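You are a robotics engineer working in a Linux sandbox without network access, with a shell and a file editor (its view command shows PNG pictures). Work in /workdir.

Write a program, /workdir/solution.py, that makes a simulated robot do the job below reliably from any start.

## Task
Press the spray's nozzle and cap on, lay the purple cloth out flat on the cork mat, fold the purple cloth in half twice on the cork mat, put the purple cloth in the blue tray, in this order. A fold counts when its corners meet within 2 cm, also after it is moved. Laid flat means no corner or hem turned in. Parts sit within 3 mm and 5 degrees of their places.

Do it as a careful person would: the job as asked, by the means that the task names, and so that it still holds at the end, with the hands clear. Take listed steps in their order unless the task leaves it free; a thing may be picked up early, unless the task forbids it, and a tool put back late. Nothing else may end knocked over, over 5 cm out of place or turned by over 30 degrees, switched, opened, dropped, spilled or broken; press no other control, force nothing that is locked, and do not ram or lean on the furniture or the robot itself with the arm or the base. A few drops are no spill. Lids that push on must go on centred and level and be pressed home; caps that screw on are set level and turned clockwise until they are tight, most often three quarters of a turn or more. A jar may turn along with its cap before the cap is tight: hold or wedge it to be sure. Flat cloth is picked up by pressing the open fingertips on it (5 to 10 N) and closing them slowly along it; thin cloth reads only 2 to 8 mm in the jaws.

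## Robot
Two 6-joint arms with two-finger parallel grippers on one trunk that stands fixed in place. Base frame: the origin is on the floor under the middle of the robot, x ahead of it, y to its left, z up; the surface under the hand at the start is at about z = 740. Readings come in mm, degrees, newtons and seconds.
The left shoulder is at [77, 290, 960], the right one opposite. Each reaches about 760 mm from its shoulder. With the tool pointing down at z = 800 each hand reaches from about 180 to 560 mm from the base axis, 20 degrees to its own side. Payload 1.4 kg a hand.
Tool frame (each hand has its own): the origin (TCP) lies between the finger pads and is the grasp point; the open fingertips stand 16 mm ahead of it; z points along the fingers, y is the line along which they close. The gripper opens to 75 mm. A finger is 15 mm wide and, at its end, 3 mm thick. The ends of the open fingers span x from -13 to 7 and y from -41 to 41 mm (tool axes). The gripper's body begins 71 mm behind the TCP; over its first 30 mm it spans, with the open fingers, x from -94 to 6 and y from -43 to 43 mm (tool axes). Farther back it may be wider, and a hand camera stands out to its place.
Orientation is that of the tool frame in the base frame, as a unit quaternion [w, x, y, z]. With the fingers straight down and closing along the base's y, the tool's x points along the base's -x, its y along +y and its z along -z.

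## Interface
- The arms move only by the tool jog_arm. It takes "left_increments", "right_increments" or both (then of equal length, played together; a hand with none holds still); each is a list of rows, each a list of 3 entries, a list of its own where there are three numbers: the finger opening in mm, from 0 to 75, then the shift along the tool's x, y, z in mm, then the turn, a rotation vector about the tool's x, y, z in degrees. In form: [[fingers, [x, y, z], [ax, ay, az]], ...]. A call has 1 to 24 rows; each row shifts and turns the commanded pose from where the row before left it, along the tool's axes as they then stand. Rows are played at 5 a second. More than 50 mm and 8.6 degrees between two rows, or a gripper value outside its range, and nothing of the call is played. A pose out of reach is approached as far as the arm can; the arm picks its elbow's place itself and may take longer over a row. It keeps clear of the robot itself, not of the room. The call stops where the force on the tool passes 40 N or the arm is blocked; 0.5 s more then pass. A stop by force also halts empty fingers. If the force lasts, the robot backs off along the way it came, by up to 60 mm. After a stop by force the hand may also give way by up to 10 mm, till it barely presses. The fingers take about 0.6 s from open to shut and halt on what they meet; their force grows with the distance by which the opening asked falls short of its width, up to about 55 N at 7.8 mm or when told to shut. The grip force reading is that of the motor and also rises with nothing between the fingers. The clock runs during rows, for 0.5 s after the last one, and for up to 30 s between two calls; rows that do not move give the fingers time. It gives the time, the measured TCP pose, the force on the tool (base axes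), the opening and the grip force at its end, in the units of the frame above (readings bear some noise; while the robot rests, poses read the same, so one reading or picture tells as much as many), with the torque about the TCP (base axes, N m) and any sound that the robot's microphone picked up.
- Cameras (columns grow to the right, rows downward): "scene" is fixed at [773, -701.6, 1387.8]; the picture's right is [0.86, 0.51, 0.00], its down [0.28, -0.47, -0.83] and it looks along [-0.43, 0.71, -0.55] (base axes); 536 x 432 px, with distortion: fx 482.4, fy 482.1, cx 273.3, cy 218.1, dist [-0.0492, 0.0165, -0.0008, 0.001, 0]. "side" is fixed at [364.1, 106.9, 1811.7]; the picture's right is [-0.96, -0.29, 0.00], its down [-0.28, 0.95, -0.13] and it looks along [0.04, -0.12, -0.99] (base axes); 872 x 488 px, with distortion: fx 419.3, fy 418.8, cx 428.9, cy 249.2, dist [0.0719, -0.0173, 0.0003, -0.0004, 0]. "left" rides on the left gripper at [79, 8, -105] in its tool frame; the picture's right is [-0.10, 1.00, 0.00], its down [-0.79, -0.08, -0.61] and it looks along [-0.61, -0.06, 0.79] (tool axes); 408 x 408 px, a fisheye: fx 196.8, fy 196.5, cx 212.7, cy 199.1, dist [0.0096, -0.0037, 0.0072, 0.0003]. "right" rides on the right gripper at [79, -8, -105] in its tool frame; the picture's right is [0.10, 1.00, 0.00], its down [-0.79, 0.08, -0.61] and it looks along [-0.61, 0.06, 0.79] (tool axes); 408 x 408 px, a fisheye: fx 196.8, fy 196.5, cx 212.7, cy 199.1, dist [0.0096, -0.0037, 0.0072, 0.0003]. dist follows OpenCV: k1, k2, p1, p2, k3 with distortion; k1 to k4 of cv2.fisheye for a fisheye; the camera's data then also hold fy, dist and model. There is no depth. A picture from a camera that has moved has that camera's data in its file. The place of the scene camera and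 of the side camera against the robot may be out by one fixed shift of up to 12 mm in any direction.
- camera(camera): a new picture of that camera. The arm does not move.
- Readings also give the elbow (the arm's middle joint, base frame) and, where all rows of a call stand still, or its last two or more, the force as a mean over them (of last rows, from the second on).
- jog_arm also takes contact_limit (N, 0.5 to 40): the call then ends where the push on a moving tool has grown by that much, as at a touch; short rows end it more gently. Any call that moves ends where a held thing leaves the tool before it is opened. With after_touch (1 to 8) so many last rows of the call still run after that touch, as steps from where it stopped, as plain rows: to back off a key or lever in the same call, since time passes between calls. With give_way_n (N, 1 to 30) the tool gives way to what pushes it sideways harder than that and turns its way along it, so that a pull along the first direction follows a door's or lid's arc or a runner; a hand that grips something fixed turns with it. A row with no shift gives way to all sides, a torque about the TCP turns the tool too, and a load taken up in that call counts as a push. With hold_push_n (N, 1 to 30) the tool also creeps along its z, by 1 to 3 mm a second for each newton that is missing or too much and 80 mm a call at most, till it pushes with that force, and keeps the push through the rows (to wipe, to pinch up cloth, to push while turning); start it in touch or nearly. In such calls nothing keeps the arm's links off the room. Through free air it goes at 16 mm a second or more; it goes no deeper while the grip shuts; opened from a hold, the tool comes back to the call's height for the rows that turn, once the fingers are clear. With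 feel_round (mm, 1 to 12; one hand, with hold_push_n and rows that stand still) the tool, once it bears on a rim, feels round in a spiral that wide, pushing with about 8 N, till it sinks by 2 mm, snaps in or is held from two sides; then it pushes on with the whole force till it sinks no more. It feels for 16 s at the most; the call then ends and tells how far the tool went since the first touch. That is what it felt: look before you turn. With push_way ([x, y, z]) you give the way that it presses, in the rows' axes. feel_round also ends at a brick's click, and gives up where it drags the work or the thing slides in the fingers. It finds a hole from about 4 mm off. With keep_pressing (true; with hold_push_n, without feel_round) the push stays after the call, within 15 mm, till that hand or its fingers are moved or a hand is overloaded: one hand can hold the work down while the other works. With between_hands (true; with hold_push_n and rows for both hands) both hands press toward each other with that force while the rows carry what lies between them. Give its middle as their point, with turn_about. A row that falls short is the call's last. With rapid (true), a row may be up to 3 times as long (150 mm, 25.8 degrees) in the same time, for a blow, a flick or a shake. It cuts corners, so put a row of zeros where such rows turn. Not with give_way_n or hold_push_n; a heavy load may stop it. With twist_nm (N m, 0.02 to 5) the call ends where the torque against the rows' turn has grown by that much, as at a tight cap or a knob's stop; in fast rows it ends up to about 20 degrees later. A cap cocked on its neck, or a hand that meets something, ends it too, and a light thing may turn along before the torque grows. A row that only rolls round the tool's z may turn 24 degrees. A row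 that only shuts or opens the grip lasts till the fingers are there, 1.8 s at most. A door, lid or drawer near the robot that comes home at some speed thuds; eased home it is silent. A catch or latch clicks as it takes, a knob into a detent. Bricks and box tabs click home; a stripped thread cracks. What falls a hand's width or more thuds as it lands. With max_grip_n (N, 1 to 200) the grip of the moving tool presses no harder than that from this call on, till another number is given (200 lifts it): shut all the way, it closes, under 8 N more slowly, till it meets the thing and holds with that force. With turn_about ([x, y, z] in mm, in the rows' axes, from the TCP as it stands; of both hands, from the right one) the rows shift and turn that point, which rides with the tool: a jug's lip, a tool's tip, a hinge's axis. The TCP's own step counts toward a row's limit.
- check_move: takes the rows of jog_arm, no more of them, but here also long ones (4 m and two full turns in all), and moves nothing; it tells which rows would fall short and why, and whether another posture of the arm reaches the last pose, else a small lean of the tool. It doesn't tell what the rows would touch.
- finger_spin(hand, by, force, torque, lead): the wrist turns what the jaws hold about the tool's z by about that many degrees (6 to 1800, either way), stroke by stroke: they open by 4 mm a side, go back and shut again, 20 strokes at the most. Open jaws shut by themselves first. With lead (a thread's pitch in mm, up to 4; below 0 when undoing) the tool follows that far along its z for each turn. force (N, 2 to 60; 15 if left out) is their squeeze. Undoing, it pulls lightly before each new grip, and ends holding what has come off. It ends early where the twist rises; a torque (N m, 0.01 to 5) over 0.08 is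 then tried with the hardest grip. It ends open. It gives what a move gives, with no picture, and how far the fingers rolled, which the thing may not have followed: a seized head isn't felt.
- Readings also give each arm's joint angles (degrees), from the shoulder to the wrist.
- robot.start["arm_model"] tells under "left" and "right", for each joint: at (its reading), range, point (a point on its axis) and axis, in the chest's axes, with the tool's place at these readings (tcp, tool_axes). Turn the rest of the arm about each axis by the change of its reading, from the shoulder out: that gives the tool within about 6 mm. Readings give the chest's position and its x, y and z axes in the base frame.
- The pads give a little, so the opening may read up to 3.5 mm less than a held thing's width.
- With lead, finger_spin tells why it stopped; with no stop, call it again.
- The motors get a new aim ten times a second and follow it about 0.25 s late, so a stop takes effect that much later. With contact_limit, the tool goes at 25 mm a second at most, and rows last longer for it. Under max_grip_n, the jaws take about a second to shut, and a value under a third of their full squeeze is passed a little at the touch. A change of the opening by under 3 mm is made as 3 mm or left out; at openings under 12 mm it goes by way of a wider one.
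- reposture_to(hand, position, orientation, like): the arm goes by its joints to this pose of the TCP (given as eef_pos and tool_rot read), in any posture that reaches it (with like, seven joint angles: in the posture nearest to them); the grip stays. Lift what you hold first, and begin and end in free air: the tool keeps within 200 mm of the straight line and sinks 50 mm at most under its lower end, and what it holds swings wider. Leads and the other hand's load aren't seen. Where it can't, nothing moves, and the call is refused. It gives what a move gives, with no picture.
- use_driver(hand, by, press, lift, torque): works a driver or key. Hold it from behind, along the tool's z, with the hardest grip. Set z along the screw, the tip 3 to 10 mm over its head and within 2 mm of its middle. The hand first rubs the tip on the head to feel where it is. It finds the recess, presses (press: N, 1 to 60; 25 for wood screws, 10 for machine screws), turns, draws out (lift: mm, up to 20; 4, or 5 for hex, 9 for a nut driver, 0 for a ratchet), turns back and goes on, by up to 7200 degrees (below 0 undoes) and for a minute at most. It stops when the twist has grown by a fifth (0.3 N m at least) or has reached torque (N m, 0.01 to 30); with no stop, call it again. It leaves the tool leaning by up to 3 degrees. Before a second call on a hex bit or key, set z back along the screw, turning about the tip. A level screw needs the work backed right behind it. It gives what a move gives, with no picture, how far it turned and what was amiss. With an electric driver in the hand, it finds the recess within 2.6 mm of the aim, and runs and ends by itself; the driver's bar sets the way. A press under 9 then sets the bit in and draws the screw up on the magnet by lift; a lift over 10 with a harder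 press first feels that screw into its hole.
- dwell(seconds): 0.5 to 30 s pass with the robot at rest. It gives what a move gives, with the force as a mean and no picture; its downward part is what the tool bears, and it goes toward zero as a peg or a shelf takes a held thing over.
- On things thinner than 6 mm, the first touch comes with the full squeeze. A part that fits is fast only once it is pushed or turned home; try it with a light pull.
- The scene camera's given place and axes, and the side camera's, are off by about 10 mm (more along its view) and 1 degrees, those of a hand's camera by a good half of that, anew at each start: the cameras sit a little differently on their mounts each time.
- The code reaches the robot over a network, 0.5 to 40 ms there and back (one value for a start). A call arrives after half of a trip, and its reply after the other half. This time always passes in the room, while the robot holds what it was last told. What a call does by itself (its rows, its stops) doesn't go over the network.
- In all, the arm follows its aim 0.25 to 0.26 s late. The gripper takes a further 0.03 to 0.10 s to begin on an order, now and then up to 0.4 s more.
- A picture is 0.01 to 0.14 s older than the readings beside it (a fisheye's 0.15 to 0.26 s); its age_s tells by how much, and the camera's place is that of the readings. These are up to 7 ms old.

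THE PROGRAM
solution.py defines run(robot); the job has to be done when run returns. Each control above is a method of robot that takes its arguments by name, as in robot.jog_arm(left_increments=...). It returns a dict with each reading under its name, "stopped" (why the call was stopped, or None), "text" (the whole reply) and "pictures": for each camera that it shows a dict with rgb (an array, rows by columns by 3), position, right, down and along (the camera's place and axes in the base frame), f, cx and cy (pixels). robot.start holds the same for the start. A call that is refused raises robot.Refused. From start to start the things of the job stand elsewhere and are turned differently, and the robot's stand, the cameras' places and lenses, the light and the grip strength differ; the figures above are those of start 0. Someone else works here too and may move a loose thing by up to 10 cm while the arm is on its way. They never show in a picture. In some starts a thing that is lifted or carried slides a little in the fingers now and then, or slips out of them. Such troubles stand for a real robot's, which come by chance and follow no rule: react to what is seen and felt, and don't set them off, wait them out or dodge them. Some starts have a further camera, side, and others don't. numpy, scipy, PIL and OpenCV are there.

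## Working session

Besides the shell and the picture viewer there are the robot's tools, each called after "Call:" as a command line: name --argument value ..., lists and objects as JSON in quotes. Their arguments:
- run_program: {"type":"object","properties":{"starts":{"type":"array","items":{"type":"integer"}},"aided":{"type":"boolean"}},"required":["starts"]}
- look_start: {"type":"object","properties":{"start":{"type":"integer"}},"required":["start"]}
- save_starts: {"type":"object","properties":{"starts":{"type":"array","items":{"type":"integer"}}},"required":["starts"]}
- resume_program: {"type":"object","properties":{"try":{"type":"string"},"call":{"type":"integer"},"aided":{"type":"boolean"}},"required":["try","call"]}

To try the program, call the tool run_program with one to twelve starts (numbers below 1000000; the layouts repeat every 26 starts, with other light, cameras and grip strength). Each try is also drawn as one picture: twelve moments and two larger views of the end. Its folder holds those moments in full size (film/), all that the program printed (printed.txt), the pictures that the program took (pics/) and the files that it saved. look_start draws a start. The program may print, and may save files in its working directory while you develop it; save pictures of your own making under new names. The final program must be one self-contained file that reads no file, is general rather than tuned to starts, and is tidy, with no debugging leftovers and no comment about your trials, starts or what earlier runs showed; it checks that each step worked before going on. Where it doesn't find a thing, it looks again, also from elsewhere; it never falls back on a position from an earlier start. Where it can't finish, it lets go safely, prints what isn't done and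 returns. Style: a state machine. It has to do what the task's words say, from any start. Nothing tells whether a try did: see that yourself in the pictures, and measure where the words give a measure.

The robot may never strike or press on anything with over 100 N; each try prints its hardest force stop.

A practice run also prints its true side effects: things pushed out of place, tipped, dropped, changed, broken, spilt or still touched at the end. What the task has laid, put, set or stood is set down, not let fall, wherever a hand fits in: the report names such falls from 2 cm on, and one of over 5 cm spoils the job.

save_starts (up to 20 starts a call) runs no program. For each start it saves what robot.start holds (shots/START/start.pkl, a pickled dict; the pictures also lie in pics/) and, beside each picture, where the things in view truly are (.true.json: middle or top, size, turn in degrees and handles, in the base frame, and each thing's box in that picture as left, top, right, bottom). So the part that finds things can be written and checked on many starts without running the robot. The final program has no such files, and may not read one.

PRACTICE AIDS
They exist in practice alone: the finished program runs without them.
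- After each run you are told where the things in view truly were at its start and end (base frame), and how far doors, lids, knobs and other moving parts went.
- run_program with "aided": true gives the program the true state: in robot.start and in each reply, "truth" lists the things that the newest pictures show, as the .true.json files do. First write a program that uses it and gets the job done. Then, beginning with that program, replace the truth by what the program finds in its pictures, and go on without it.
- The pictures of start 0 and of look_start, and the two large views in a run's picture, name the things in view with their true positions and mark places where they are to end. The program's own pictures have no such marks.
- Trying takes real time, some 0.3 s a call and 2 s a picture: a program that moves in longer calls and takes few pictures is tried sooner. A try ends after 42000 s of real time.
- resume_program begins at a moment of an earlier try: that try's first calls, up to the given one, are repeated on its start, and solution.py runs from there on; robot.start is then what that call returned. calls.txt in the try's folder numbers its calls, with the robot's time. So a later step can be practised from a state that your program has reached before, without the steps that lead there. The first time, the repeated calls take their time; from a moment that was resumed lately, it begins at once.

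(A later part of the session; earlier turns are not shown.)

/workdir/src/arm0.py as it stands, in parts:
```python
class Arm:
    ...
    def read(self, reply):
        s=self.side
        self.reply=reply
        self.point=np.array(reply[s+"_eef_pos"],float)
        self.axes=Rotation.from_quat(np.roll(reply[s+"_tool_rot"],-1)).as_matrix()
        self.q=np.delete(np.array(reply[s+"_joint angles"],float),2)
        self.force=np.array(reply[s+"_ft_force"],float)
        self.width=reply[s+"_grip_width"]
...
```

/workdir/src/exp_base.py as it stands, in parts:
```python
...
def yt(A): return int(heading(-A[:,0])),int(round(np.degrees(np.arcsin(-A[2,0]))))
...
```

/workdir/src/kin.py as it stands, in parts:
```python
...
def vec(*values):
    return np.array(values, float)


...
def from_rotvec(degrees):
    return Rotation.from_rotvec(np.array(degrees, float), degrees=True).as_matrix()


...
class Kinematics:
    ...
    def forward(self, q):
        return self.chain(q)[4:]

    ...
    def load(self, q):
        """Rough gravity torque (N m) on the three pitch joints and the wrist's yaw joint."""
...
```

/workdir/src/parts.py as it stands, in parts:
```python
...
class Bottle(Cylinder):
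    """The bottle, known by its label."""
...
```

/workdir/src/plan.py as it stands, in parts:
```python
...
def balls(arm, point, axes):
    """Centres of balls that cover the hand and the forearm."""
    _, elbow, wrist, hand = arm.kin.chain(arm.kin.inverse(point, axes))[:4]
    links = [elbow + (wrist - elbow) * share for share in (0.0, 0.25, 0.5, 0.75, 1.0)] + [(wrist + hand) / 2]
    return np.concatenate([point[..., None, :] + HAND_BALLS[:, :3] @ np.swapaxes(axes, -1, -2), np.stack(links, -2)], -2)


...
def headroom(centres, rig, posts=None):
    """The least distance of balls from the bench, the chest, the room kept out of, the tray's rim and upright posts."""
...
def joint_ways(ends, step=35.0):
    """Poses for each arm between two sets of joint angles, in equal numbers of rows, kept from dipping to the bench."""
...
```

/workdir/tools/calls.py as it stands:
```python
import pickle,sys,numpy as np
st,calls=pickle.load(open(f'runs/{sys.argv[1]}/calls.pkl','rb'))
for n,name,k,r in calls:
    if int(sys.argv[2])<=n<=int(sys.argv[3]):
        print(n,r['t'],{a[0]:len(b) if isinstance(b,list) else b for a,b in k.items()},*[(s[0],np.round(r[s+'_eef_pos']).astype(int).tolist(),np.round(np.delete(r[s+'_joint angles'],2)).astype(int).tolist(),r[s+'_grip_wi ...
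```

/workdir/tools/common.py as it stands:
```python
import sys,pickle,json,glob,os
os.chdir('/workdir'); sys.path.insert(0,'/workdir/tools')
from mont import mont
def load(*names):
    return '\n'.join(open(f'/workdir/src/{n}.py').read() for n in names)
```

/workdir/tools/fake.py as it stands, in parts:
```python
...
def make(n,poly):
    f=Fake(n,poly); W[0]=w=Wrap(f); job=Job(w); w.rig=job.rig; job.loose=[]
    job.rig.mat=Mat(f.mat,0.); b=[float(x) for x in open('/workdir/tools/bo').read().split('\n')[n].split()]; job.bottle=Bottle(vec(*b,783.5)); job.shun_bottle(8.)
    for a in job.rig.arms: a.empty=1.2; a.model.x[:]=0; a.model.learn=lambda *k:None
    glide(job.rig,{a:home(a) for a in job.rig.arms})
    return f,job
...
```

```bash
cd /workdir && sed -n 52,98p runs/117_start4/dev.txt | cut -c1-200;  python3 tools/calls.py 117_start4 126 165 | cut -c1-200; ls runs/117_start4/pics | head -80 | grep png | tr '\n' ' '; cat tools/pic.py
```

```text
[108]       sink 16.8 [-1.5  0.1  6.9] [-3.3 -0.2 17.5] True
[108]    pushed 0.0 17.51 -7.22 -2.11 True
[108]     pushed [('nozzle', [507.9, -266.4, 854.0], 152.0, 2), ('bottle', [507.9, -266.4, 797.0], 98.0, 0)]
[110] STATE check_part 120.4
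[116] RESULT nozzle [0. 0. 0.] [1.0, 0.38, 1.0, 0.4]
[116]     end [('nozzle', [507.9, -266.4, 854.0], 152.0, 2), ('bottle', [507.9, -266.4, 797.0], 99.0, 0)]
[116] STATE find_parts 128.3
[126]    find Cap [([511.2, -262.6, 753.0], 0.43), ([585.4, -290.8, 753.0], 0.99)]
[126]    find Bottle [([507.5, -265.1, 783.5], 0.35)]
[126]     found [('bottle', [507.9, -266.4, 797.0], 99.0, 0), ('nozzle', [507.9, -266.4, 854.0], 152.0, 2), ('cap', [585.8, -290.5, 753.0], -175.0, 90)]
[126] STATE inspect_part 137.9
[132]    inspect [ 585.2 -291.   753. ] [1.  0.1 0. ] [1.0, 1.0]
[132]     seen [('cap', [585.8, -290.5, 753.0], -175.0, 90)]
[132]       end -0.33 0.88 0.5
[132]       end -0.56 0.9 0.66
[132] STATE turn_part 147.4
[132]    turn cap (10, 22) (-85, 22) 496.17 29.16 [-0.  1.  0.]
[135]       close cap [ 585.  -290.7  753. ] 1.0 True
[138]       close cap [ 586.4 -291.   753. ] 1.0 True
[141]       close cap [ 587.3 -291.6  753. ] 0.99 True
[142]       sink 0.0 [-2.  -1.5 24.5] [-1.2  0.2  0.7] False
[143]       sink 0.0 [-1.8 -0.8 21. ] [-2.3 -0.4  0.2] False
[144]       sink 0.0 [-0.8 -0.2 17.8] [-2.7  0.1  0.7] False
[145]       sink 0.0 [-0.   0.1 14.4] [-2.1 -0.2  0.4] False
[146]       sink 0.0 [ 0.3  0.1 11.1] [-2.8 -0.2  0.4] False
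[147]       sink 0.0 [ 0.8 -0.   8.7] [-2.1 -0.8  0.3] False
[148]       sink 0.0 [ 0.8 -0.1  5.8] [ 0.5 -0.3  0.7] False
[149]       sink 0.0 [1.2 0.2 3.7] [-0.8 -0.6  0.7] False
[150]       sink 0.0 [1.3 0.1 1. ] [-0.5  0.2  1. ] False
[151]       sink 0.0 [ 0.  -0.2 -1.2] [0.3 0.  0.9] False
[153]    grasp [ 587.2 -289.6  753.4] 0.75 [ 0.1 -2.2 -1.6]
[156]    edge -0.18
[156]    closed 25.0 0.8 [ 0.6 -0.   6.1]
[161]       slid [-0.  -0.  -0.1] 0.68
[163]       sink 0.0 [ 0.9  1.6 21.9] [-0.2  0.   0.7] False
[164]       sink 0.0 [ 0.4  1.2 20.1] [ 0.  -0.3  0.6] False
[165]       sink 0.0 [-0.6  0.3 18.3] [-0.2  0.1  0.5] False
[166]       sink 0.0 [-0.6  0.1 16.5] [-0.2  0.   0.6] False
[167]       sink 0.0 [-0.5 -0.1 13.5] [-0.9 -0.1  0.5] False
[168]       sink 0.0 [ 0.1 -0.2 11.9] [0.  0.1 0.2] False
[169]       sink 0.0 [-0.2 -0.2  9.9] [-0.1 -0.   0.6] False
[170]       sink 0.0 [-0.4  0.6  8.3] [-1.1 -0.1  1.1] False
[171]       sink 6.6 [ 0.5 -0.6  8.5] [-1.5  0.2  7.2] False
[173] STATE inspect_part 191.6
[179]    inspect [ 394. -153.  756.] [ 0.1 -1.   0. ] [0.92, 1.0]
[179]     seen [('cap', [394.1, -153.2, 756.0], -176.0, 90)]
[179]       end 0.59 0.88 0.89
127 140.7 {'r': 7} ('r', [574, -272, 843], [5, 61, 42, 68, 108, 53], 75.0, [-3, 0, 0])  
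128 141.6 {'r': 2} ('r', [574, -272, 843], [5, 61, 42, 68, 108, 54], 75.0, [-4, 0, 0])  
130 146.4 {'r': 20} ('r', [565, -299, 860], [-2, 53, 55, 59, 73, -35], 75.0, [3, 2, 22])  
131 147.4 {'r': 2} ('r', [564, -316, 840], [-2, 55, 55, 58, 78, -39], 75.0, [-2, 1, 0])  
133 149.3 {'r': 4} ('r', [585, -304, 852], [0, 57, 49, 57, 88, -12], 44.0, [-3, 0, 0])  
134 150.3 {'r': 2} ('r', [586, -304, 852], [0, 57, 48, 57, 88, -12], 44.0, [-2, 1, 0])  
136 151.5 {'r': 3} ('r', [585, -304, 814], [0, 59, 54, 50, 88, -12], 44.0, [1, 0, 0])  
137 152.4 {'r': 2} ('r', [587, -304, 814], [0, 59, 54, 49, 88, -12], 44.0, [1, 0, 0])  
139 153.7 {'r': 3} ('r', [586, -305, 784], [0, 60, 58, 44, 88, -12], 44.0, [0, 0, 1])  
140 154.6 {'r': 2} ('r', [588, -305, 784], [0, 61, 58, 43, 88, -12], 44.0, [0, -1, 0])  
142 155.9 {'r': 3} ('r', [588, -305, 780], [0, 61, 58, 43, 88, -12], 44.0, [-2, 0, 1])  
143 157.0 {'r': 3} ('r', [588, -304, 777], [0, 61, 58, 43, 88, -12], 44.0, [-3, 0, 0])  
144 158.2 {'r': 3} ('r', [589, -304, 774], [0, 62, 57, 42, 88, -12], 44.0, [-3, 0, 0])  
145 159.3 {'r': 3} ('r', [590, -304, 770], [0, 62, 57, 42, 88, -12], 44.0, [0, 0, 1])  
146 160.4 {'r': 3} ('r', [590, -304, 767], [0, 63, 57, 42, 88, -12], 44.0, [-2, 0, 0])  
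147 161.5 {'r': 3} ('r', [591, -304, 764], [0, 63, 57, 42, 88, -12], 44.0, [-2, 0, 1])  
148 162.6 {'r': 3} ('r', [591, -304, 762], [0, 63, 58, 41, 88, -12], 44.0, [1, 0, 1])  
149 163.8 {'r': 3} ('r', [591, -303, 760], [0, 64, 58, 40, 88, -12], 44.0, [-2, -1, 1])  
150 164.9 {'r': 3} ('r', [591, -304, 757], [0, 64, 58, 40, 88, -12], 44.0, [0, 0, 1])  
151 166.0 {'r': 3} ('r', [590, -304, 755], [0, 64, 59, 39, 88, -12], 44.0, [0, 0, 1])  
152 166.9 {'r': 2} ('r', [590, -304, 754], [0, 64, 59, 39, 88, -12], 44.0, [0, 0, 1])  
154 168.9 {'r': 4, 'm': 30.0} ('r', [590, -304, 754], [0, 64, 59, 39, 88, -12], 25.0, [1, -1, 3])  
155 169.8 {'r': 2} ('r', [590, -304, 754], [0, 64, 59, 39, 88, -12], 25.0, [0, -1, 2])  
157 171.2 {'r': 4} ('r', [593, -303, 809], [0, 60, 54, 48, 88, -12], 25.0, [1, -1, -1])  
158 172.9 {'r': 6} ('r', [596, -304, 921], [0, 63, 22, 75, 88, -12], 25.0, [-1, 0, 0])  
159 176.5 {'r': 15} ('r', [394, -171, 806], [25, 37, 96, 60, 112, 109], 24.9, [0, 0, -1])  
160 177.5 {'r': 2} ('r', [395, -171, 806], [25, 37, 96, 60, 112, 110], 24.9, [1, 1, -2])  
162 178.6 {'r': 3} ('r', [397, -172, 780], [25, 40, 98, 54, 112, 110], 24.9, [0, 0, 1])  
163 179.7 {'r': 3} ('r', [400, -172, 777], [25, 40, 98, 53, 112, 110], 24.9, [0, 0, 1])  
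164 180.9 {'r': 3} ('r', [399, -172, 775], [25, 40, 99, 53, 112, 110], 24.9, [0, 0, 0])  
165 182.0 {'r': 3} ('r', [398, -173, 773], [25, 40, 99, 52, 112, 110], 24.9, [-1, 0, 1])  
000_left.png 000_right.png 000_scene.png 000_side.png 001_scene.png 002_side.png 006_left.png 010_left.png 013_left.png 017_left.png 020_left.png 024_left.png 029_right.png 032_right.png 036_right.png 040_right.png 044_right.png 047_right.png 051_right.png 053_scene.png 056_right.png 060_right.png 063_right.png 067_right.png 070_right.png 074_right.png 077_right.png 081_right.png 092_right.png 096_right.png 102_right.png 105_right.png 109_right.png 132_right.png 136_right.png 137_scene.png 140_right.png 143_right.png 147_right.png 150_right.png # usage: pic.py width RUN:call.. : pictures of a run
from common import *
import cv2
ims=[];lab=[]
for a in sys.argv[2:]:
    r,c=a.split(':'); cams=[int(l.split()[0]) for l in open(f'/workdir/runs/{r}/calls.txt') if 'camera' in l]
    fs=sorted([f for f in glob.glob(f'/workdir/runs/{r}/pics/*.png') if '/000_' not in f],key=lambda f:int(f.split('/')[-1].split('_')[0]))
    im=cv2.imread(fs[sum(k<=int(c) for k in cams)-1])
    ims.append(im[::-1,::-1].copy() if im.shape[0]==408 else im); lab.append(a)
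mont(ims,'view/a.png',min(len(ims),4),int(sys.argv[1]),lab)
```

```bash
cd /workdir && cat tools/ck.py | head -40; cat tools/force.py; cat tools/py; ls tools; sed -n 1,183p src/parts.py | grep -n "post\|class \|least\|seat\|entry" 
```

```text
from common import *
import os
_cwd=os.getcwd(); os.chdir('/tmp'); exec(open('/workdir/solution.py').read()); os.chdir(_cwd)
print=builtins.print; sys.tracebacklimit=6
def log(*a): print(*[np.round(x,2) if isinstance(x,float) else x for x in a])
def ck(run,k=-1):
    fs=sorted(glob.glob(f'/workdir/runs/{run}/ck_*.pkl'),key=lambda f:float(f.split('ck_')[1][:-4]))
    s,n,MATTRUE[0],tr=pickle.load(open(fs[k],'rb')); rig,extra=_dec(s,{}); return rig,extra
def shots(run):
    d=pickle.load(open(glob.glob(f'/workdir/runs/{run}')[0]+'/shots.pkl','rb'));out=[]
    for s in d['shots']:
        if s['pic']['rgb'].ndim==1: s['pic']['rgb']=cv2.imdecode(s['pic']['rgb'],1)[...,::-1]
        v=_View(s['pic']);v.__dict__.update(s);v.bgr=np.ascontiguousarray(s['pic']['rgb'][...,::-1]);out.append(v)
    mat=Mat(d['mat'][0],0);mat.axes=d['mat'][1]
    return out,mat
def tru(v,mat,name,key='centre'):
    t=[t for n,t in v.truth.items() if name in n][0]
    return mat.centre+(np.array(t[key],float)-v.truth['cork mat']['top'])@mat.axes.T
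def over(v,part,col,im,k=3):
    for p in v.project(part.contour(v)[0]): cv2.circle(im,tuple(np.int32((p+.5)*k)),1,col,-1)
def crop(v,parts,half=70,k=3):
    im=cv2.resize(v.bgr,None,fx=k,fy=k,interpolation=cv2.INTER_CUBIC)
    for p,c in zip(parts,[(0,0,255),(0,255,0),(255,0,0)]): over(v,p,c,im,k)
    u,w=np.int32(v.project(parts[0].centre)*k); im=cv2.copyMakeBorder(im,*[half*k]*4,0)
    return im[w:w+2*half*k,u:u+2*half*k].copy()
# usage: force.py layout state flat|strip|stripx|quarter [PAR overrides]  : one state against the fake robot
exec(open('/workdir/tools/fake.py').read())
import sys
print=builtins.print
def log(*a):
    if str(a[0]).strip() not in('hover','QUAD','halves','tray'): print(*[np.round(x,1) if isinstance(x,float) else x for x in a])
def rel(tag,arms,way,wish): print('   ',tag,int(angle_between(arms[0].axes,wish)),end='')
def show(*a): pass
def spy(t): pass
def mark(*a): pass
def rect(c,hx,hy,yaw=0): return (np.array([[hx,hy],[-hx,hy],[-hx,-hy],[hx,-hy]])@rot(2,yaw)[:2,:2].T+c[:2])
_held=held
def held(t,holds):
    _held(t,holds)
    if t=='pulled': f.poly=f.poly+[-(max(f.poly[:,0].max()+m[0]-max(m[0]-30.,PAR['far']),0)-12),0]
    if t=='lifted': pass
_rise=rise
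def rise(rig,arms,by=UP*70.):
    _rise(rig,arms,by)
    if abs(by[2]-30.)<.1: f.poly=np.minimum(f.poly,[999,f.poly[:,1].max()-45])
if len(sys.argv)>4: PAR.update(eval(sys.argv[4]))
for n in map(int,sys.argv[1].split(',')):
    f,job=make(n,[[0,0]]*4); rig=job.rig; m=rig.mat.centre; print('=====',n,m)
    f.poly=dict(flat=rect(work_place(rig)-m,148,148,2),strip=rect(np.clip(vec(460.,-70.,743.)-m,[-8,10,0],[8,10,0]),148,73,-28),s52=rect(vec(452.,-27.,743.)-m,148,73,-28),stripy=rect(vec(max(m[0]-18,PAR['far'])-74-m[0],work_place(rig)[1]-m[1],0),74,146,1),stripx=rect(vec(-25,0,0),148,73,-2),
      quarter=rect(vec(max(m[0]-18,PAR['far'])-74-m[0],work_place(rig)[1]-m[1]-73,0),73,73,0))[sys.argv[3]]
    job.rig.tray=Tray(m+[195,330,0],0.); job.seen=survey(rig); job.held_last=[c.point for c in job.seen.corners if (c.point-job.seen.centre)[0]*int(os.environ.get('HELD',0))>0]; [step(getattr(job,n)) for n in sys.argv[2].split(',')]
#!/bin/bash
cd /workdir; PYTHONPATH=/workdir/tools:$PYTHONPATH python3 "$@"
bo
bot.py
brief.sh
build.sh
calls.py
ck.py
common.py
crop.py
cu.py
cv.py
dev.sh
f1.py
f2.py
f3.py
f4.py
fake.py
fit0.py
fit1.py
fit2.py
fit3.py
flat.py
force.py
hs.py
joints.py
kin0.py
last.py
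line.py
lo.py
logs.py
mont.py
multi.py
pic.py
py
res.sh
rows.py
seq.py
shots.py
show.sh
smoke.py
sp.py
spreads.py
story.py
summ.py
tops.py
tv.py
tw.sh
when.py
zoom.py
22:class Cylinder:
89:    def post(self):
122:class Bottle(Cylinder):
125:    name, radius, length, height, enough, least = "bottle", 21.2, 60.5, 43.5, 0.29, 0.15
133:    def post(self):
149:class Fitting(Cylinder):
152:    Heights of its rim on the bottle: near the top (entry), surely on its way (guided) and home (seat).
174:class Nozzle(Fitting):
175:    name, radius, length, bore, rim, enough, least, favour = "nozzle", 7.0, 16.0, 2.5, 4.5, 0.6, 0.35, 1.08
176:    entry, guided, seat, hold, grip = 112.0, 109.0, 106.3, 3.5, 55.0
180:class Cap(Fitting):
181:    name, radius, length, bore, rim, enough, least, favour = "cap", 13.0, 36.0, 12.0, 11.6, 0.65, 0.4, 1.0
182:    entry, guided, seat, hold, grip = 116.0, 101.0, 92.0, 16.0, 30.0
```

```bash
cd /workdir && sed -n 85,148p src/parts.py; cat tools/fake.py | cut -c1-240; cat > /tmp/g.py <<'EOF'
exec(open('/workdir/tools/fake.py').read())
print=builtins.print
f,job=make(4,[[0,0]]*4); rig=job.rig; arm=rig.right
rig.posts={'bottle':Bottle(vec(507.5,-265.1,783.5)).post}
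print(rig.posts)
st,calls=pickle.load(open('runs/117_start4/calls.pkl','rb')); C={n:(k,r) for n,_,k,r in calls}
qa,qb=[np.delete(C[n][1]['right_joint angles'],2) for n in (128,131)]
P,A=joint_ways({arm:(qa,qb)})[arm]
P=P+vec(-3,13,0)
for p,a in zip(P,A):
    c=balls(arm,p,a); print(p,yt(a),headroom(c,rig).round(1))
EOF
tools/py /tmp/g.py 2>&1 | tail -30
```

```text
        """The middle's height over what the part rests on."""
        return self.length / 2 if self.upright else self.radius

    @property
    def post(self):
        radius = self.radius if self.upright else np.hypot(self.radius, self.length / 2)
        return self.centre, radius, self.centre[2] + self.height

    @classmethod
    def rested(cls, views, mat, place, steps):
        """The part near a place on the bench, standing or lying, whichever fits the views better."""
        parts = [cls(place, axis) for axis in cls.attitudes]
        for part in parts:
            for some in (steps[:2], steps[2:]):
                part.centre[2] = mat.ground(part.centre) + part.height
                part.fit(views, some)
        return max(parts, key=lambda part: part.score * (cls.favour if part.upright else 1.0))

    @classmethod
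    def find(cls, views, mat, others=()):
        """The best fit among the patches of the part's colour and size on the bench, or None."""
        found, tried = [], []
        for view in views:
            _, _, stats, middles = cv2.connectedComponentsWithStats(cls.colour(view.image)[1].astype(np.uint8))
            for area, middle in zip(stats[1:, 4], middles[1:]):
                seed = cls(view.on_plane(middle, TABLE_Z + cls(np.zeros(3)).height))
                size = area / seed.scale(view) ** 2 / (2.0 * cls.radius * cls.length)
                if (0.1 < size < 2.5 and area > 12 and mat.near(seed.centre)
                        and all(norm(seed.centre - place) > cls.radius for place in tried)):
                    tried.append(seed.centre)
                    found.append(cls.rested(views, mat, seed.centre, (cls.radius / 3.2, 2.0, 1.0, 0.5)))
        found = [part for part in found if all(norm((part.centre - other.centre)[:2]) > 0.9 * (cls.radius + other.radius) for other in others)]
        support = [np.sort([part.agreement(view) for view in views])[-2:].mean() for part in found]
        log('   find', cls.__name__, [(p.centre.round(1).tolist(), round(float(s), 2)) for p, s in zip(found, support)])
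        return found[int(np.argmax(support))] if found and max(support) > cls.enough else None


class Bottle(Cylinder):
    """The bottle, known by its label."""

    name, radius, length, height, enough, least = "bottle", 21.2, 60.5, 43.5, 0.29, 0.15
    colour, attitudes, favour, solid = staticmethod(teal), [UP], 1.0, False

    @property
    def foot(self):
        return self.centre - UP * self.height

    @property
    def post(self):
        return self.centre, self.radius + 1.0, self.foot[2] + 132.0

    def orient(self, views):
        """Find the way that the label faces. It goes two thirds of the way round."""
        normals = along(np.arange(0.0, 360.0, 10.0))
        points = self.centre + normals * self.radius + UP * np.linspace(-26.0, 26.0, 7)[:, None, None]
        votes, seen = 0.0, 0.0
        for view in views:
            facing = np.maximum(normals @ unit(view.origin - self.centre), 0.0) * view.shows(view.project(self.centre))
            votes = votes + facing * (np.minimum(2.0 * at_pixels(teal(view.image)[1], view.project(points)).mean(0), 1.0) - 0.5)
            seen = seen + facing
        matches = np.tanh(4.0 * (normals @ normals.T + 0.47)) @ (votes / (seen + 0.2))
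        self.front = unit(np.exp(2.0 * (matches - matches.max())) @ normals)


# kinematic stand-in robot with a flat painted cloth, for catching code errors and unreachable plans
exec(open('/workdir/tools/ck.py').read())
class Fake:
    class Refused(Exception): pass
    def __init__(s,n,poly):
        s.start=pickle.load(open(f'/workdir/shots/{n}/start.pkl','rb')); s.start.pop('truth',None)
        import json
        s.mat=np.array([t for t in json.load(open(f'/workdir/shots/{n}/pics/000_scene.true.json'))['things'] if 'cork' in t['name']][0]['top'])
        s.poly=poly; s.t=0; s.kin={};s.pose={};s.mount={};s.w={}; s.bad=0
        for a in('left','right'):
            s.kin[a]=Kinematics(s.start['arm_model'][a],s.start['chest position'])
            s.pose[a]=s.kin[a].forward(np.delete(np.array(s.start[a+'_joint angles']),2)); v=_View(s.start['pictures'][a])
            p,A=s.pose[a]; s.mount[a]=A.T@(v.origin-p),A.T@v.axes; s.w[a]=75.
    def jog_arm(s,**k):
        for a in s.kin:
            for g,d,r in k.get(a+'_increments',[]):
                assert norm(np.array(d))<=50 and norm(np.array(r))<=8.6
                p,A=s.pose[a]; s.pose[a]=p+A@d,A@from_rotvec(r); s.w[a]=max(g,2.5) if s.pose[a][0][2]<800 or s.w[a]==2.5 else g
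                m=s.kin[a].margin(s.kin[a].inverse(*s.pose[a]))
                if m<-2 and s.bad<s.t: s.bad=s.t+20; print('   FAKE out of reach',a,s.pose[a][0],round(m,1))
            if 'hold_push_n' in k and a+'_increments' in k: s.pose[a]=tip_pose(at_height(tip_of(s.pose[a]),745),s.pose[a][1])
        s.t+=.5+.2*max(len(k.get(a+'_increments',[])) for a in s.kin)
        r=dict(t=s.t,stopped=None,text='')
        for a in s.kin:
            r.update({a+'_joint angles':np.insert(s.kin[a].inverse(*s.pose[a]),2,0),a+'_eef_pos':s.pose[a][0],a+'_grip_width':s.w[a],a+'_ft_force':[0,0,0]})
        return r
    def camera(s,camera):
        pic=dict(s.start['pictures'][camera])
        if camera in s.kin:
            p,A=s.pose[camera]; R=A@s.mount[camera][1]; pic.update(position=p+A@s.mount[camera][0],right=R[:,0],down=R[:,1],along=R[:,2])
        v=_View(pic); h,w=v.image.shape[:2]; P=v.on_plane(np.stack(np.meshgrid(np.arange(0,w,.5)-.25,np.arange(0,h,.5)-.25),-1),743)[...,:2]-s.mat[:2]
        im=np.full(P.shape[:2]+(3,),190,np.uint8); im[(np.abs(P)<MAT_HALF).all(-1)]=(170,122,78)
        for poly,col in ((np.array([[85,220],[305,220],[305,440],[85,440]]),(60,110,180)),(np.array(s.poly),(150,110,195))):
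            M=np.zeros((1600,1600),np.uint8); cv2.fillPoly(M,[np.int32(poly[:,::-1]+800)],1); I=np.clip(np.round(P+800),0,1599).astype(int); im[M[I[...,0],I[...,1]]>0]=col
        pic['rgb']=cv2.resize(im,(w,h),interpolation=cv2.INTER_AREA); return dict(pictures={camera:pic})
def make(n,poly):
    f=Fake(n,poly); W[0]=w=Wrap(f); job=Job(w); w.rig=job.rig; job.loose=[]
    job.rig.mat=Mat(f.mat,0.); b=[float(x) for x in open('/workdir/tools/bo').read().split('\n')[n].split()]; job.bottle=Bottle(vec(*b,783.5)); job.shun_bottle(8.)
    for a in job.rig.arms: a.empty=1.2; a.model.x[:]=0; a.model.learn=lambda *k:None
    glide(job.rig,{a:home(a) for a in job.rig.arms})
    return f,job
def step(state):
    t=time.process_time()
    try: nxt=state()
    except Failed as e: print('FAILED',state.__name__,e); return None
    print('>>',state.__name__,'->',nxt and nxt.__name__,'cpu',round(time.process_time()-t,1)); return nxt
os.chdir('/tmp')
{'bottle': (array([ 507.5, -265.1,  783.5]), 22.2, np.float64(872.0))}
Traceback (most recent call last):
  File "/tmp/g.py", line 6, in <module>
    st,calls=pickle.load(open('runs/117_start4/calls.pkl','rb')); C={n:(k,r) for n,_,k,r in calls}
                         ~~~~^^^^^^^^^^^^^^^^^^^^^^^^^^^^^^^^^^
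FileNotFoundError: [Errno 2] No such file or directory: 'runs/117_start4/calls.pkl'
```

```bash
cd /workdir && sed -i "s#open('runs#open('/workdir/runs#" /tmp/g.py && cat >> /tmp/g.py <<'EOF'
p,A=arm.kin.forward(qa)
for g,d,r in C[130][0]['right_increments']:
    p,A=p+A@d,A@from_rotvec(r); c=balls(arm,p+vec(-3,13,0),A); print('row',p,yt(A),headroom(c,rig).round(1))
EOF
tools/py /tmp/g.py 2>&1 | tail -42; tools/py tools/pic.py 400 117_start4:126 117_start4:129 117_start4:132 117_start4:135
```

```text
{'bottle': (array([ 507.5, -265.1,  783.5]), 22.2, np.float64(872.0))}
[ 570.3 -259.5  842.6] (-49, 19) 16.6
[ 566.2 -261.7  842.3] (-42, 17) 16.2
[ 562.6 -264.3  842.1] (-36, 15) 16.6
[ 559.5 -267.3  842. ] (-29, 14) 17.9
[ 557.  -270.6  841.9] (-22, 12) 19.8
[ 555.  -274.2  841.8] (-16, 11) 22.3
[ 553.6 -277.9  841.7] (-9, 11) 22.8
[ 552.9 -281.8  841.5] (-2, 11) 19.5
[ 552.8 -285.7  841.3] (4, 11) 16.8
[ 553.4 -289.5  841. ] (10, 11) 14.7
[ 554.6 -293.3  840.7] (17, 12) 13.4
[ 556.4 -296.8  840.5] (24, 14) 12.9
[ 558.7 -300.   840.2] (31, 15) 13.2
[ 561.7 -302.9  840.1] (38, 17) 14.3
row [ 553.1 -276.6  869.9] (-44, 17) 17.4
row [ 530.8 -280.7  895.9] (-38, 15) 39.3
row [ 506.8 -284.9  920.4] (-33, 13) 59.5
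row [ 481.1 -289.   943.1] (-28, 10) 81.8
row [ 454.1 -293.   963.8] (-23, 8) 103.3
row [ 425.9 -296.7  982.4] (-18, 7) 127.9
row [ 396.7 -300.1  998.6] (-13, 5) 154.4
row [ 366.9 -303.2 1012.4] (-8, 3) 168.0
row [ 336.7 -305.8 1023.6] (-3, 2) 163.3
row [ 306.4 -307.8 1032.1] (1, 1) 161.2
row [ 335.9 -308.1 1021. ] (5, 2) 160.3
row [ 365.  -308.6 1007.9] (9, 4) 162.6
row [ 393.5 -309.3  992.8] (12, 5) 157.7
row [ 421.4 -310.2  975.8] (16, 6) 130.9
row [ 448.4 -311.2  956.9] (19, 8) 104.8
row [ 474.3 -312.4  936.4] (23, 10) 79.6
row [ 498.9 -313.7  914.3] (27, 11) 56.5
row [ 522.2 -315.1  890.7] (30, 13) 33.1
row [ 544.  -316.4  865.8] (34, 15) 11.1
row [ 564.1 -317.8  839.8] (38, 17) 14.4
```

View /workdir/view/a.png

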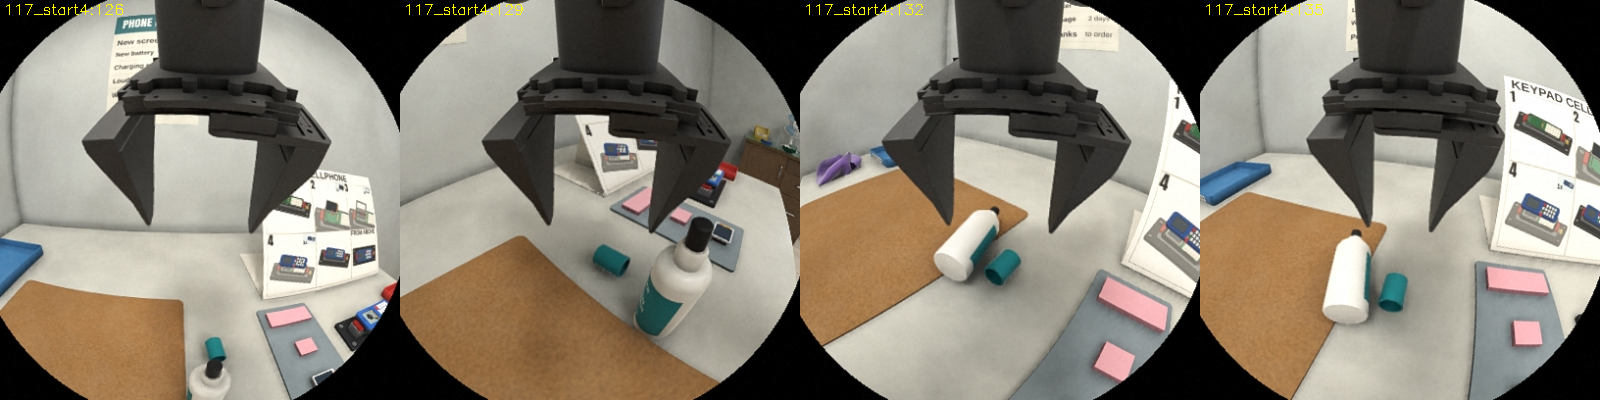

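```bash
cd /workdir && grep -n "take_end" runs/117_start16/dev.txt | head -2; awk '/STATE take_end/{c++} c==1||c==2' runs/117_start16/dev.txt | head -14 | cut -c1-260; for s in 8 15 21; do echo == $s; grep -h -B4 "FAILED.*measured one" runs/117_start$s/dev.txt | cut -c1-250; done; grep -h "STOP" runs/117_start*/dev.txt | grep -v "left the tool" | cut -c1-200 | head -30; grep -c "out of reach" runs/117_start*/dev.txt
```

```text
216:[392] STATE take_end 482.9
228:[400] STATE take_end 492.2
[392] STATE take_end 482.9
[392] DRAW fold2 {'sw2': 10.0, 'dip2': 1.6}
[392]    corner [0,1] 1:[3,0,7] 2:[-1,4,7]
[393] TEXT right hand out of reach, approached as far as the arm can: row 11 (row 11: the arm would meet the other arm; short by 17.0 mm and 2.0 degrees)
[394] TEXT right hand out of reach, approached as far as the arm can: row 1 (row 1: the arm would meet the other arm; short by 12.0 mm and 1.0 degrees)
[394] FAILED the right hand did not get over the cloth
[394] STATE recover 486.7
[395] TEXT right hand out of reach, approached as far as the arm can: row 1 (row 1: the arm would meet the other arm; short by 13.0 mm and 0.0 degrees)
[395] STATE check_first 487.5
[400]    QUAD fold1 area 0.48 sides [149.5 294.  140.8 297.2] gaps [4.7 2.2 3.1 6.1] wob 4.6
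[400]    TRUE fold1 0.49 top 759.0 sides [291.   6. 286.  17.] z [ 3.  7.  7. 16.]
[400]    MISS1 [[0,3],[1,2]] ['[6,9,-13]', '[4,4,0]']
[400] STATE take_end 492.2
[400] DRAW fold2 {'sw2': 10.0, 'dip2': 1.6}
== 8
[773]    corner [2,9] 2:[3,-1,10]
[777]    rake [('l', 21.0, (-88, 12), '[3,-1,2]', 1.8, 2), ('r', 21.0, (91, 12), '[-6,-3,0]', 8.3, 10)]
[779]     taken l w1.7 (-89, 13, 2) 3:[-1,-8,11] r w8.4 (89, 12, 0) 2:[-5,-11,10]
[780] STOP jog_arm stopped in row 8 (right hand): the held thing left the tool; the commanded pose is now the measured one
[780] FAILED the cloth was not carried all the way (stopped in row 8 (right hand): the held thing left the tool; the commanded pose is now the measured one)
== 15
[312]     taken l w1.4 (-116, 17, 3) 0:[-5,26,-8] 1:[1,-11,7] 3:[-3,68,-10] r w1.8 (47, 20, -2) 2:[-11,2,-11]
[327]    tension 3.6 281 297
[329]    spy hang [(1, '[2,8,5]', 1.4), (2, '[12,25,-11]', 1.8)] [[763,-33,811],[702,88,1059],[716,-173,1040],[727,-103,976]]
[330] STOP jog_arm stopped in row 20 (left hand): the held thing left the tool; the commanded pose is now the measured one
[330] FAILED the cloth was not carried all the way (stopped in row 20 (left hand): the held thing left the tool; the commanded pose is now the measured one)
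== 21
[440]     taken l w2.0 (-83, 12, 1) 2:[-1,-15,-1] r w2.0 (101, 13, -2) 1:[0,-12,15]
[447]    tension 3.6 265 280
[449]    spy hang [(2, '[4,11,-2]', 2.0), (1, '[-9,-10,5]', 2.0)] [[739,-195,794],[693,-179,1055],[706,106,1049],[727,76,760]]
[450] STOP jog_arm stopped in row 13 (left hand): the held thing left the tool; the commanded pose is now the measured one
[450] FAILED the cloth was not carried all the way (stopped in row 13 (left hand): the held thing left the tool; the commanded pose is now the measured one)
[699] STOP jog_arm stopped in row 5 (right hand): the force on the tool passed its limit at 59 N (the readings are from after the stop) (hand on the robot's body); the commanded pose is now the measur
[700] STOP jog_arm stopped in row 2 (right hand): the force on the tool passed its limit at 48 N (the readings are from after the stop) (hand on the robot's body); the commanded pose is now the measur
[701] STOP jog_arm stopped in row 2 (right hand): the force on the tool passed its limit at 49 N (the readings are from after the stop) (hand on the robot's body); the commanded pose is now the measur
[713] STOP jog_arm stopped in row 4 (right hand): the force on the tool passed its limit at 61 N (the readings are from after the stop) (hand on the robot's body); the commanded pose is now the measur
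[714] STOP jog_arm stopped in row 2 (right hand): the force on the tool passed its limit at 57 N (the readings are from after the stop) (hand on the robot's body); the commanded pose is now the measur
[715] STOP jog_arm stopped in row 2 (right hand): the force on the tool passed its limit at 54 N (the readings are from after the stop) (hand on the robot's body); the commanded pose is now the measur
[727] STOP jog_arm stopped in row 5 (right hand): the force on the tool passed its limit at 58 N (the readings are from after the stop) (hand on the robot's body); the commanded pose is now the measur
[728] STOP jog_arm stopped in row 2 (right hand): the force on the tool passed its limit at 48 N (the readings are from after the stop) (hand on the robot's body); the commanded pose is now the measur
[729] STOP jog_arm stopped in row 2 (right hand): the force on the tool passed its limit at 49 N (the readings are from after the stop) (hand on the robot's body); the commanded pose is now the measur
[731] STOP jog_arm stopped in row 1 (right hand): the arm was blocked (hand on the robot's body); the commanded pose is now the measured one
runs/117_start12/dev.txt:0
runs/117_start14/dev.txt:3
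runs/117_start15/dev.txt:7
runs/117_start16/dev.txt:167
runs/117_start18/dev.txt:2
runs/117_start20/dev.txt:4
runs/117_start21/dev.txt:1
runs/117_start22/dev.txt:0
runs/117_start23/dev.txt:4
runs/117_start25/dev.txt:2
runs/117_start4/dev.txt:3
runs/117_start8/dev.txt:0
```

```bash
cd /workdir && python3 tools/calls.py 117_start16 390 395 | cut -c1-240; python3 tools/calls.py 117_start15 694 704 | cut -c1-240; grep -n "^\[69[0-9]\]\|^\[70[0-9]\]" runs/117_start15/dev.txt | cut -c1-220; grep -h "out of reach" runs/11[4-7]_start*/dev.txt | grep -o "(row.*" | sed 's/row [0-9]*: //; s/; short.*//' | sort | uniq -c | sort -rn | head; grep -h "STOP" runs/1[01]*_start*/dev.txt | grep -v "left the tool" | grep -o "([^()]*); the comm" | sort | uniq -c
```

```text
391 482.9 {'r': 2} ('r', [402, -164, 1014], [21, 8, 89, 58, 88, -4], 75.0, [2, 0, 1])  
393 486.0 {'l': 12, 'r': 12} ('l', [301, 276, 1032], [7, -3, 95, 81, 94, 7], 75.0, [1, 0, 1]) ('r', [442, 131, 906], [54, 58, 40, 55, 119, 42], 75.0, [-2, -2, 0])  
394 486.7 {'r': 3} ('r', [441, 137, 894], [55, 59, 41, 52, 120, 44], 75.0, [1, 2, 1])  
395 487.5 {'r': 5} ('r', [442, 138, 891], [55, 58, 42, 52, 120, 44], 75.0, [0, -1, -2])  
694 982.5 {'l': 2, 'r': 2} ('l', [581, 59, 828], [26, 50, 74, 18, 96, 9], 74.5, [-1, 0, 1]) ('r', [324, 60, 829], [63, 36, 96, 30, 126, 52], 74.9, [0, 0, 0])  
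695 983.5 {'l': 2} ('l', [581, 58, 828], [26, 50, 74, 17, 96, 9], 74.5, [0, 0, 0])  
697 984.7 {'r': 2} ('r', [324, 61, 828], [63, 36, 96, 30, 126, 52], 74.9, [0, 0, 1])  
699 987.2 {'l': 5, 'r': 5} ('l', [582, 65, 794], [25, 53, 77, 12, 95, 9], 30.4, [0, 0, -1]) ('r', [318, 73, 814], [62, 38, 94, 30, 119, 48], 30.8, [2, 0, 6]) stopped in row 5 (right hand): the force on the tool passed its limit  
700 988.5 {'l': 2, 'r': 2} ('l', [582, 67, 785], [25, 54, 77, 11, 95, 9], 30.4, [-1, 0, -1]) ('r', [317, 73, 810], [62, 38, 94, 29, 118, 49], 30.8, [2, -2, 6]) stopped in row 2 (right hand): the force on the tool passed its limit  
701 989.5 {'l': 2, 'r': 2} ('l', [582, 67, 781], [25, 54, 78, 10, 94, 9], 30.4, [0, 0, -1]) ('r', [316, 76, 807], [61, 39, 95, 28, 116, 48], 30.8, [2, -1, 7]) stopped in row 2 (right hand): the force on the tool passed its limit  
702 990.7 {'l': 18, 'r': 18, 'm': 200.0} ('l', [577, 70, 769], [25, 55, 78, 10, 94, 9], 30.4, [-1, 1, 0]) ('r', [312, 80, 800], [61, 39, 95, 27, 113, 48], 30.8, [11, -2, 24])  
703 992.0 {'l': 1, 'r': 1} ('l', [580, 89, 780], [22, 53, 79, 12, 93, 8], 0.0, [2, -2, -1]) ('r', [312, 82, 801], [61, 40, 93, 28, 114, 47], 0.0, [8, -4, 13])  
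366:[692]    QUAD look area 0.9 sides [250.6 286.2 303.2 294.2] gaps [25.1  7.1 14.   7.9] wob 17.8
367:[692]    TRUE look 0.9 top 764.0 sides [285. 291. 226. 262.] z [1. 1. 1. 1.]
368:[692] STATE spread_cloth 974.9
369:[692]    chooseR 12 [(1, 14), (0, 18)]
370:[696]    hover left (-15, 40) 0.0
371:[698]    hover right (0, 40) 0.0
372:[698]    corner [-6,0] 1:[-2,13,1]
373:[698]    corner [-2,0] 0:[1,-1,1]
374:[699] STOP jog_arm stopped in row 5 (right hand): the force on the tool passed its limit at 59 N (the readings are from after the stop) (hand on the robot's body); the commanded pose is now the measured one
375:[700] STOP jog_arm stopped in row 2 (right hand): the force on the tool passed its limit at 48 N (the readings are from after the stop) (hand on the robot's body); the commanded pose is now the measured one
376:[701] STOP jog_arm stopped in row 2 (right hand): the force on the tool passed its limit at 49 N (the readings are from after the stop) (hand on the robot's body); the commanded pose is now the measured one
377:[702] TEXT right hand out of reach, approached as far as the arm can: row 3 (row 3: the arm would meet the robot's body; short by 4.0 mm and 1.0 degrees)
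378:[702]    rake [('l', 21.0, (-15, 40), '[-19,-10,11]', 30.4, 0), ('r', 21.0, (0, 40), '[-32,-15,39]', 30.8, 24)]
379:[703] TEXT right hand out of reach, approached as far as the arm can: row 1 (row 1: the arm would meet the robot's body; short by 23.0 mm and 2.0 degrees)
380:[704]     taken l w0.0 (-13, 37, -1) 1:[12,-15,-21] r w0.0 (5, 30, 3) 0:[14,-2,-39]
    173 (the arm would meet the other arm
     51 (joint 4 at its end (1 is at the shoulder)
      8 (the arm would meet the robot's body
      1 (the arm can't take that pose from this posture
      1 (joint 6 at its end (1 is at the shoulder)
     10 (hand on the robot's body); the comm
      5 (the readings are from after the stop); the comm
```

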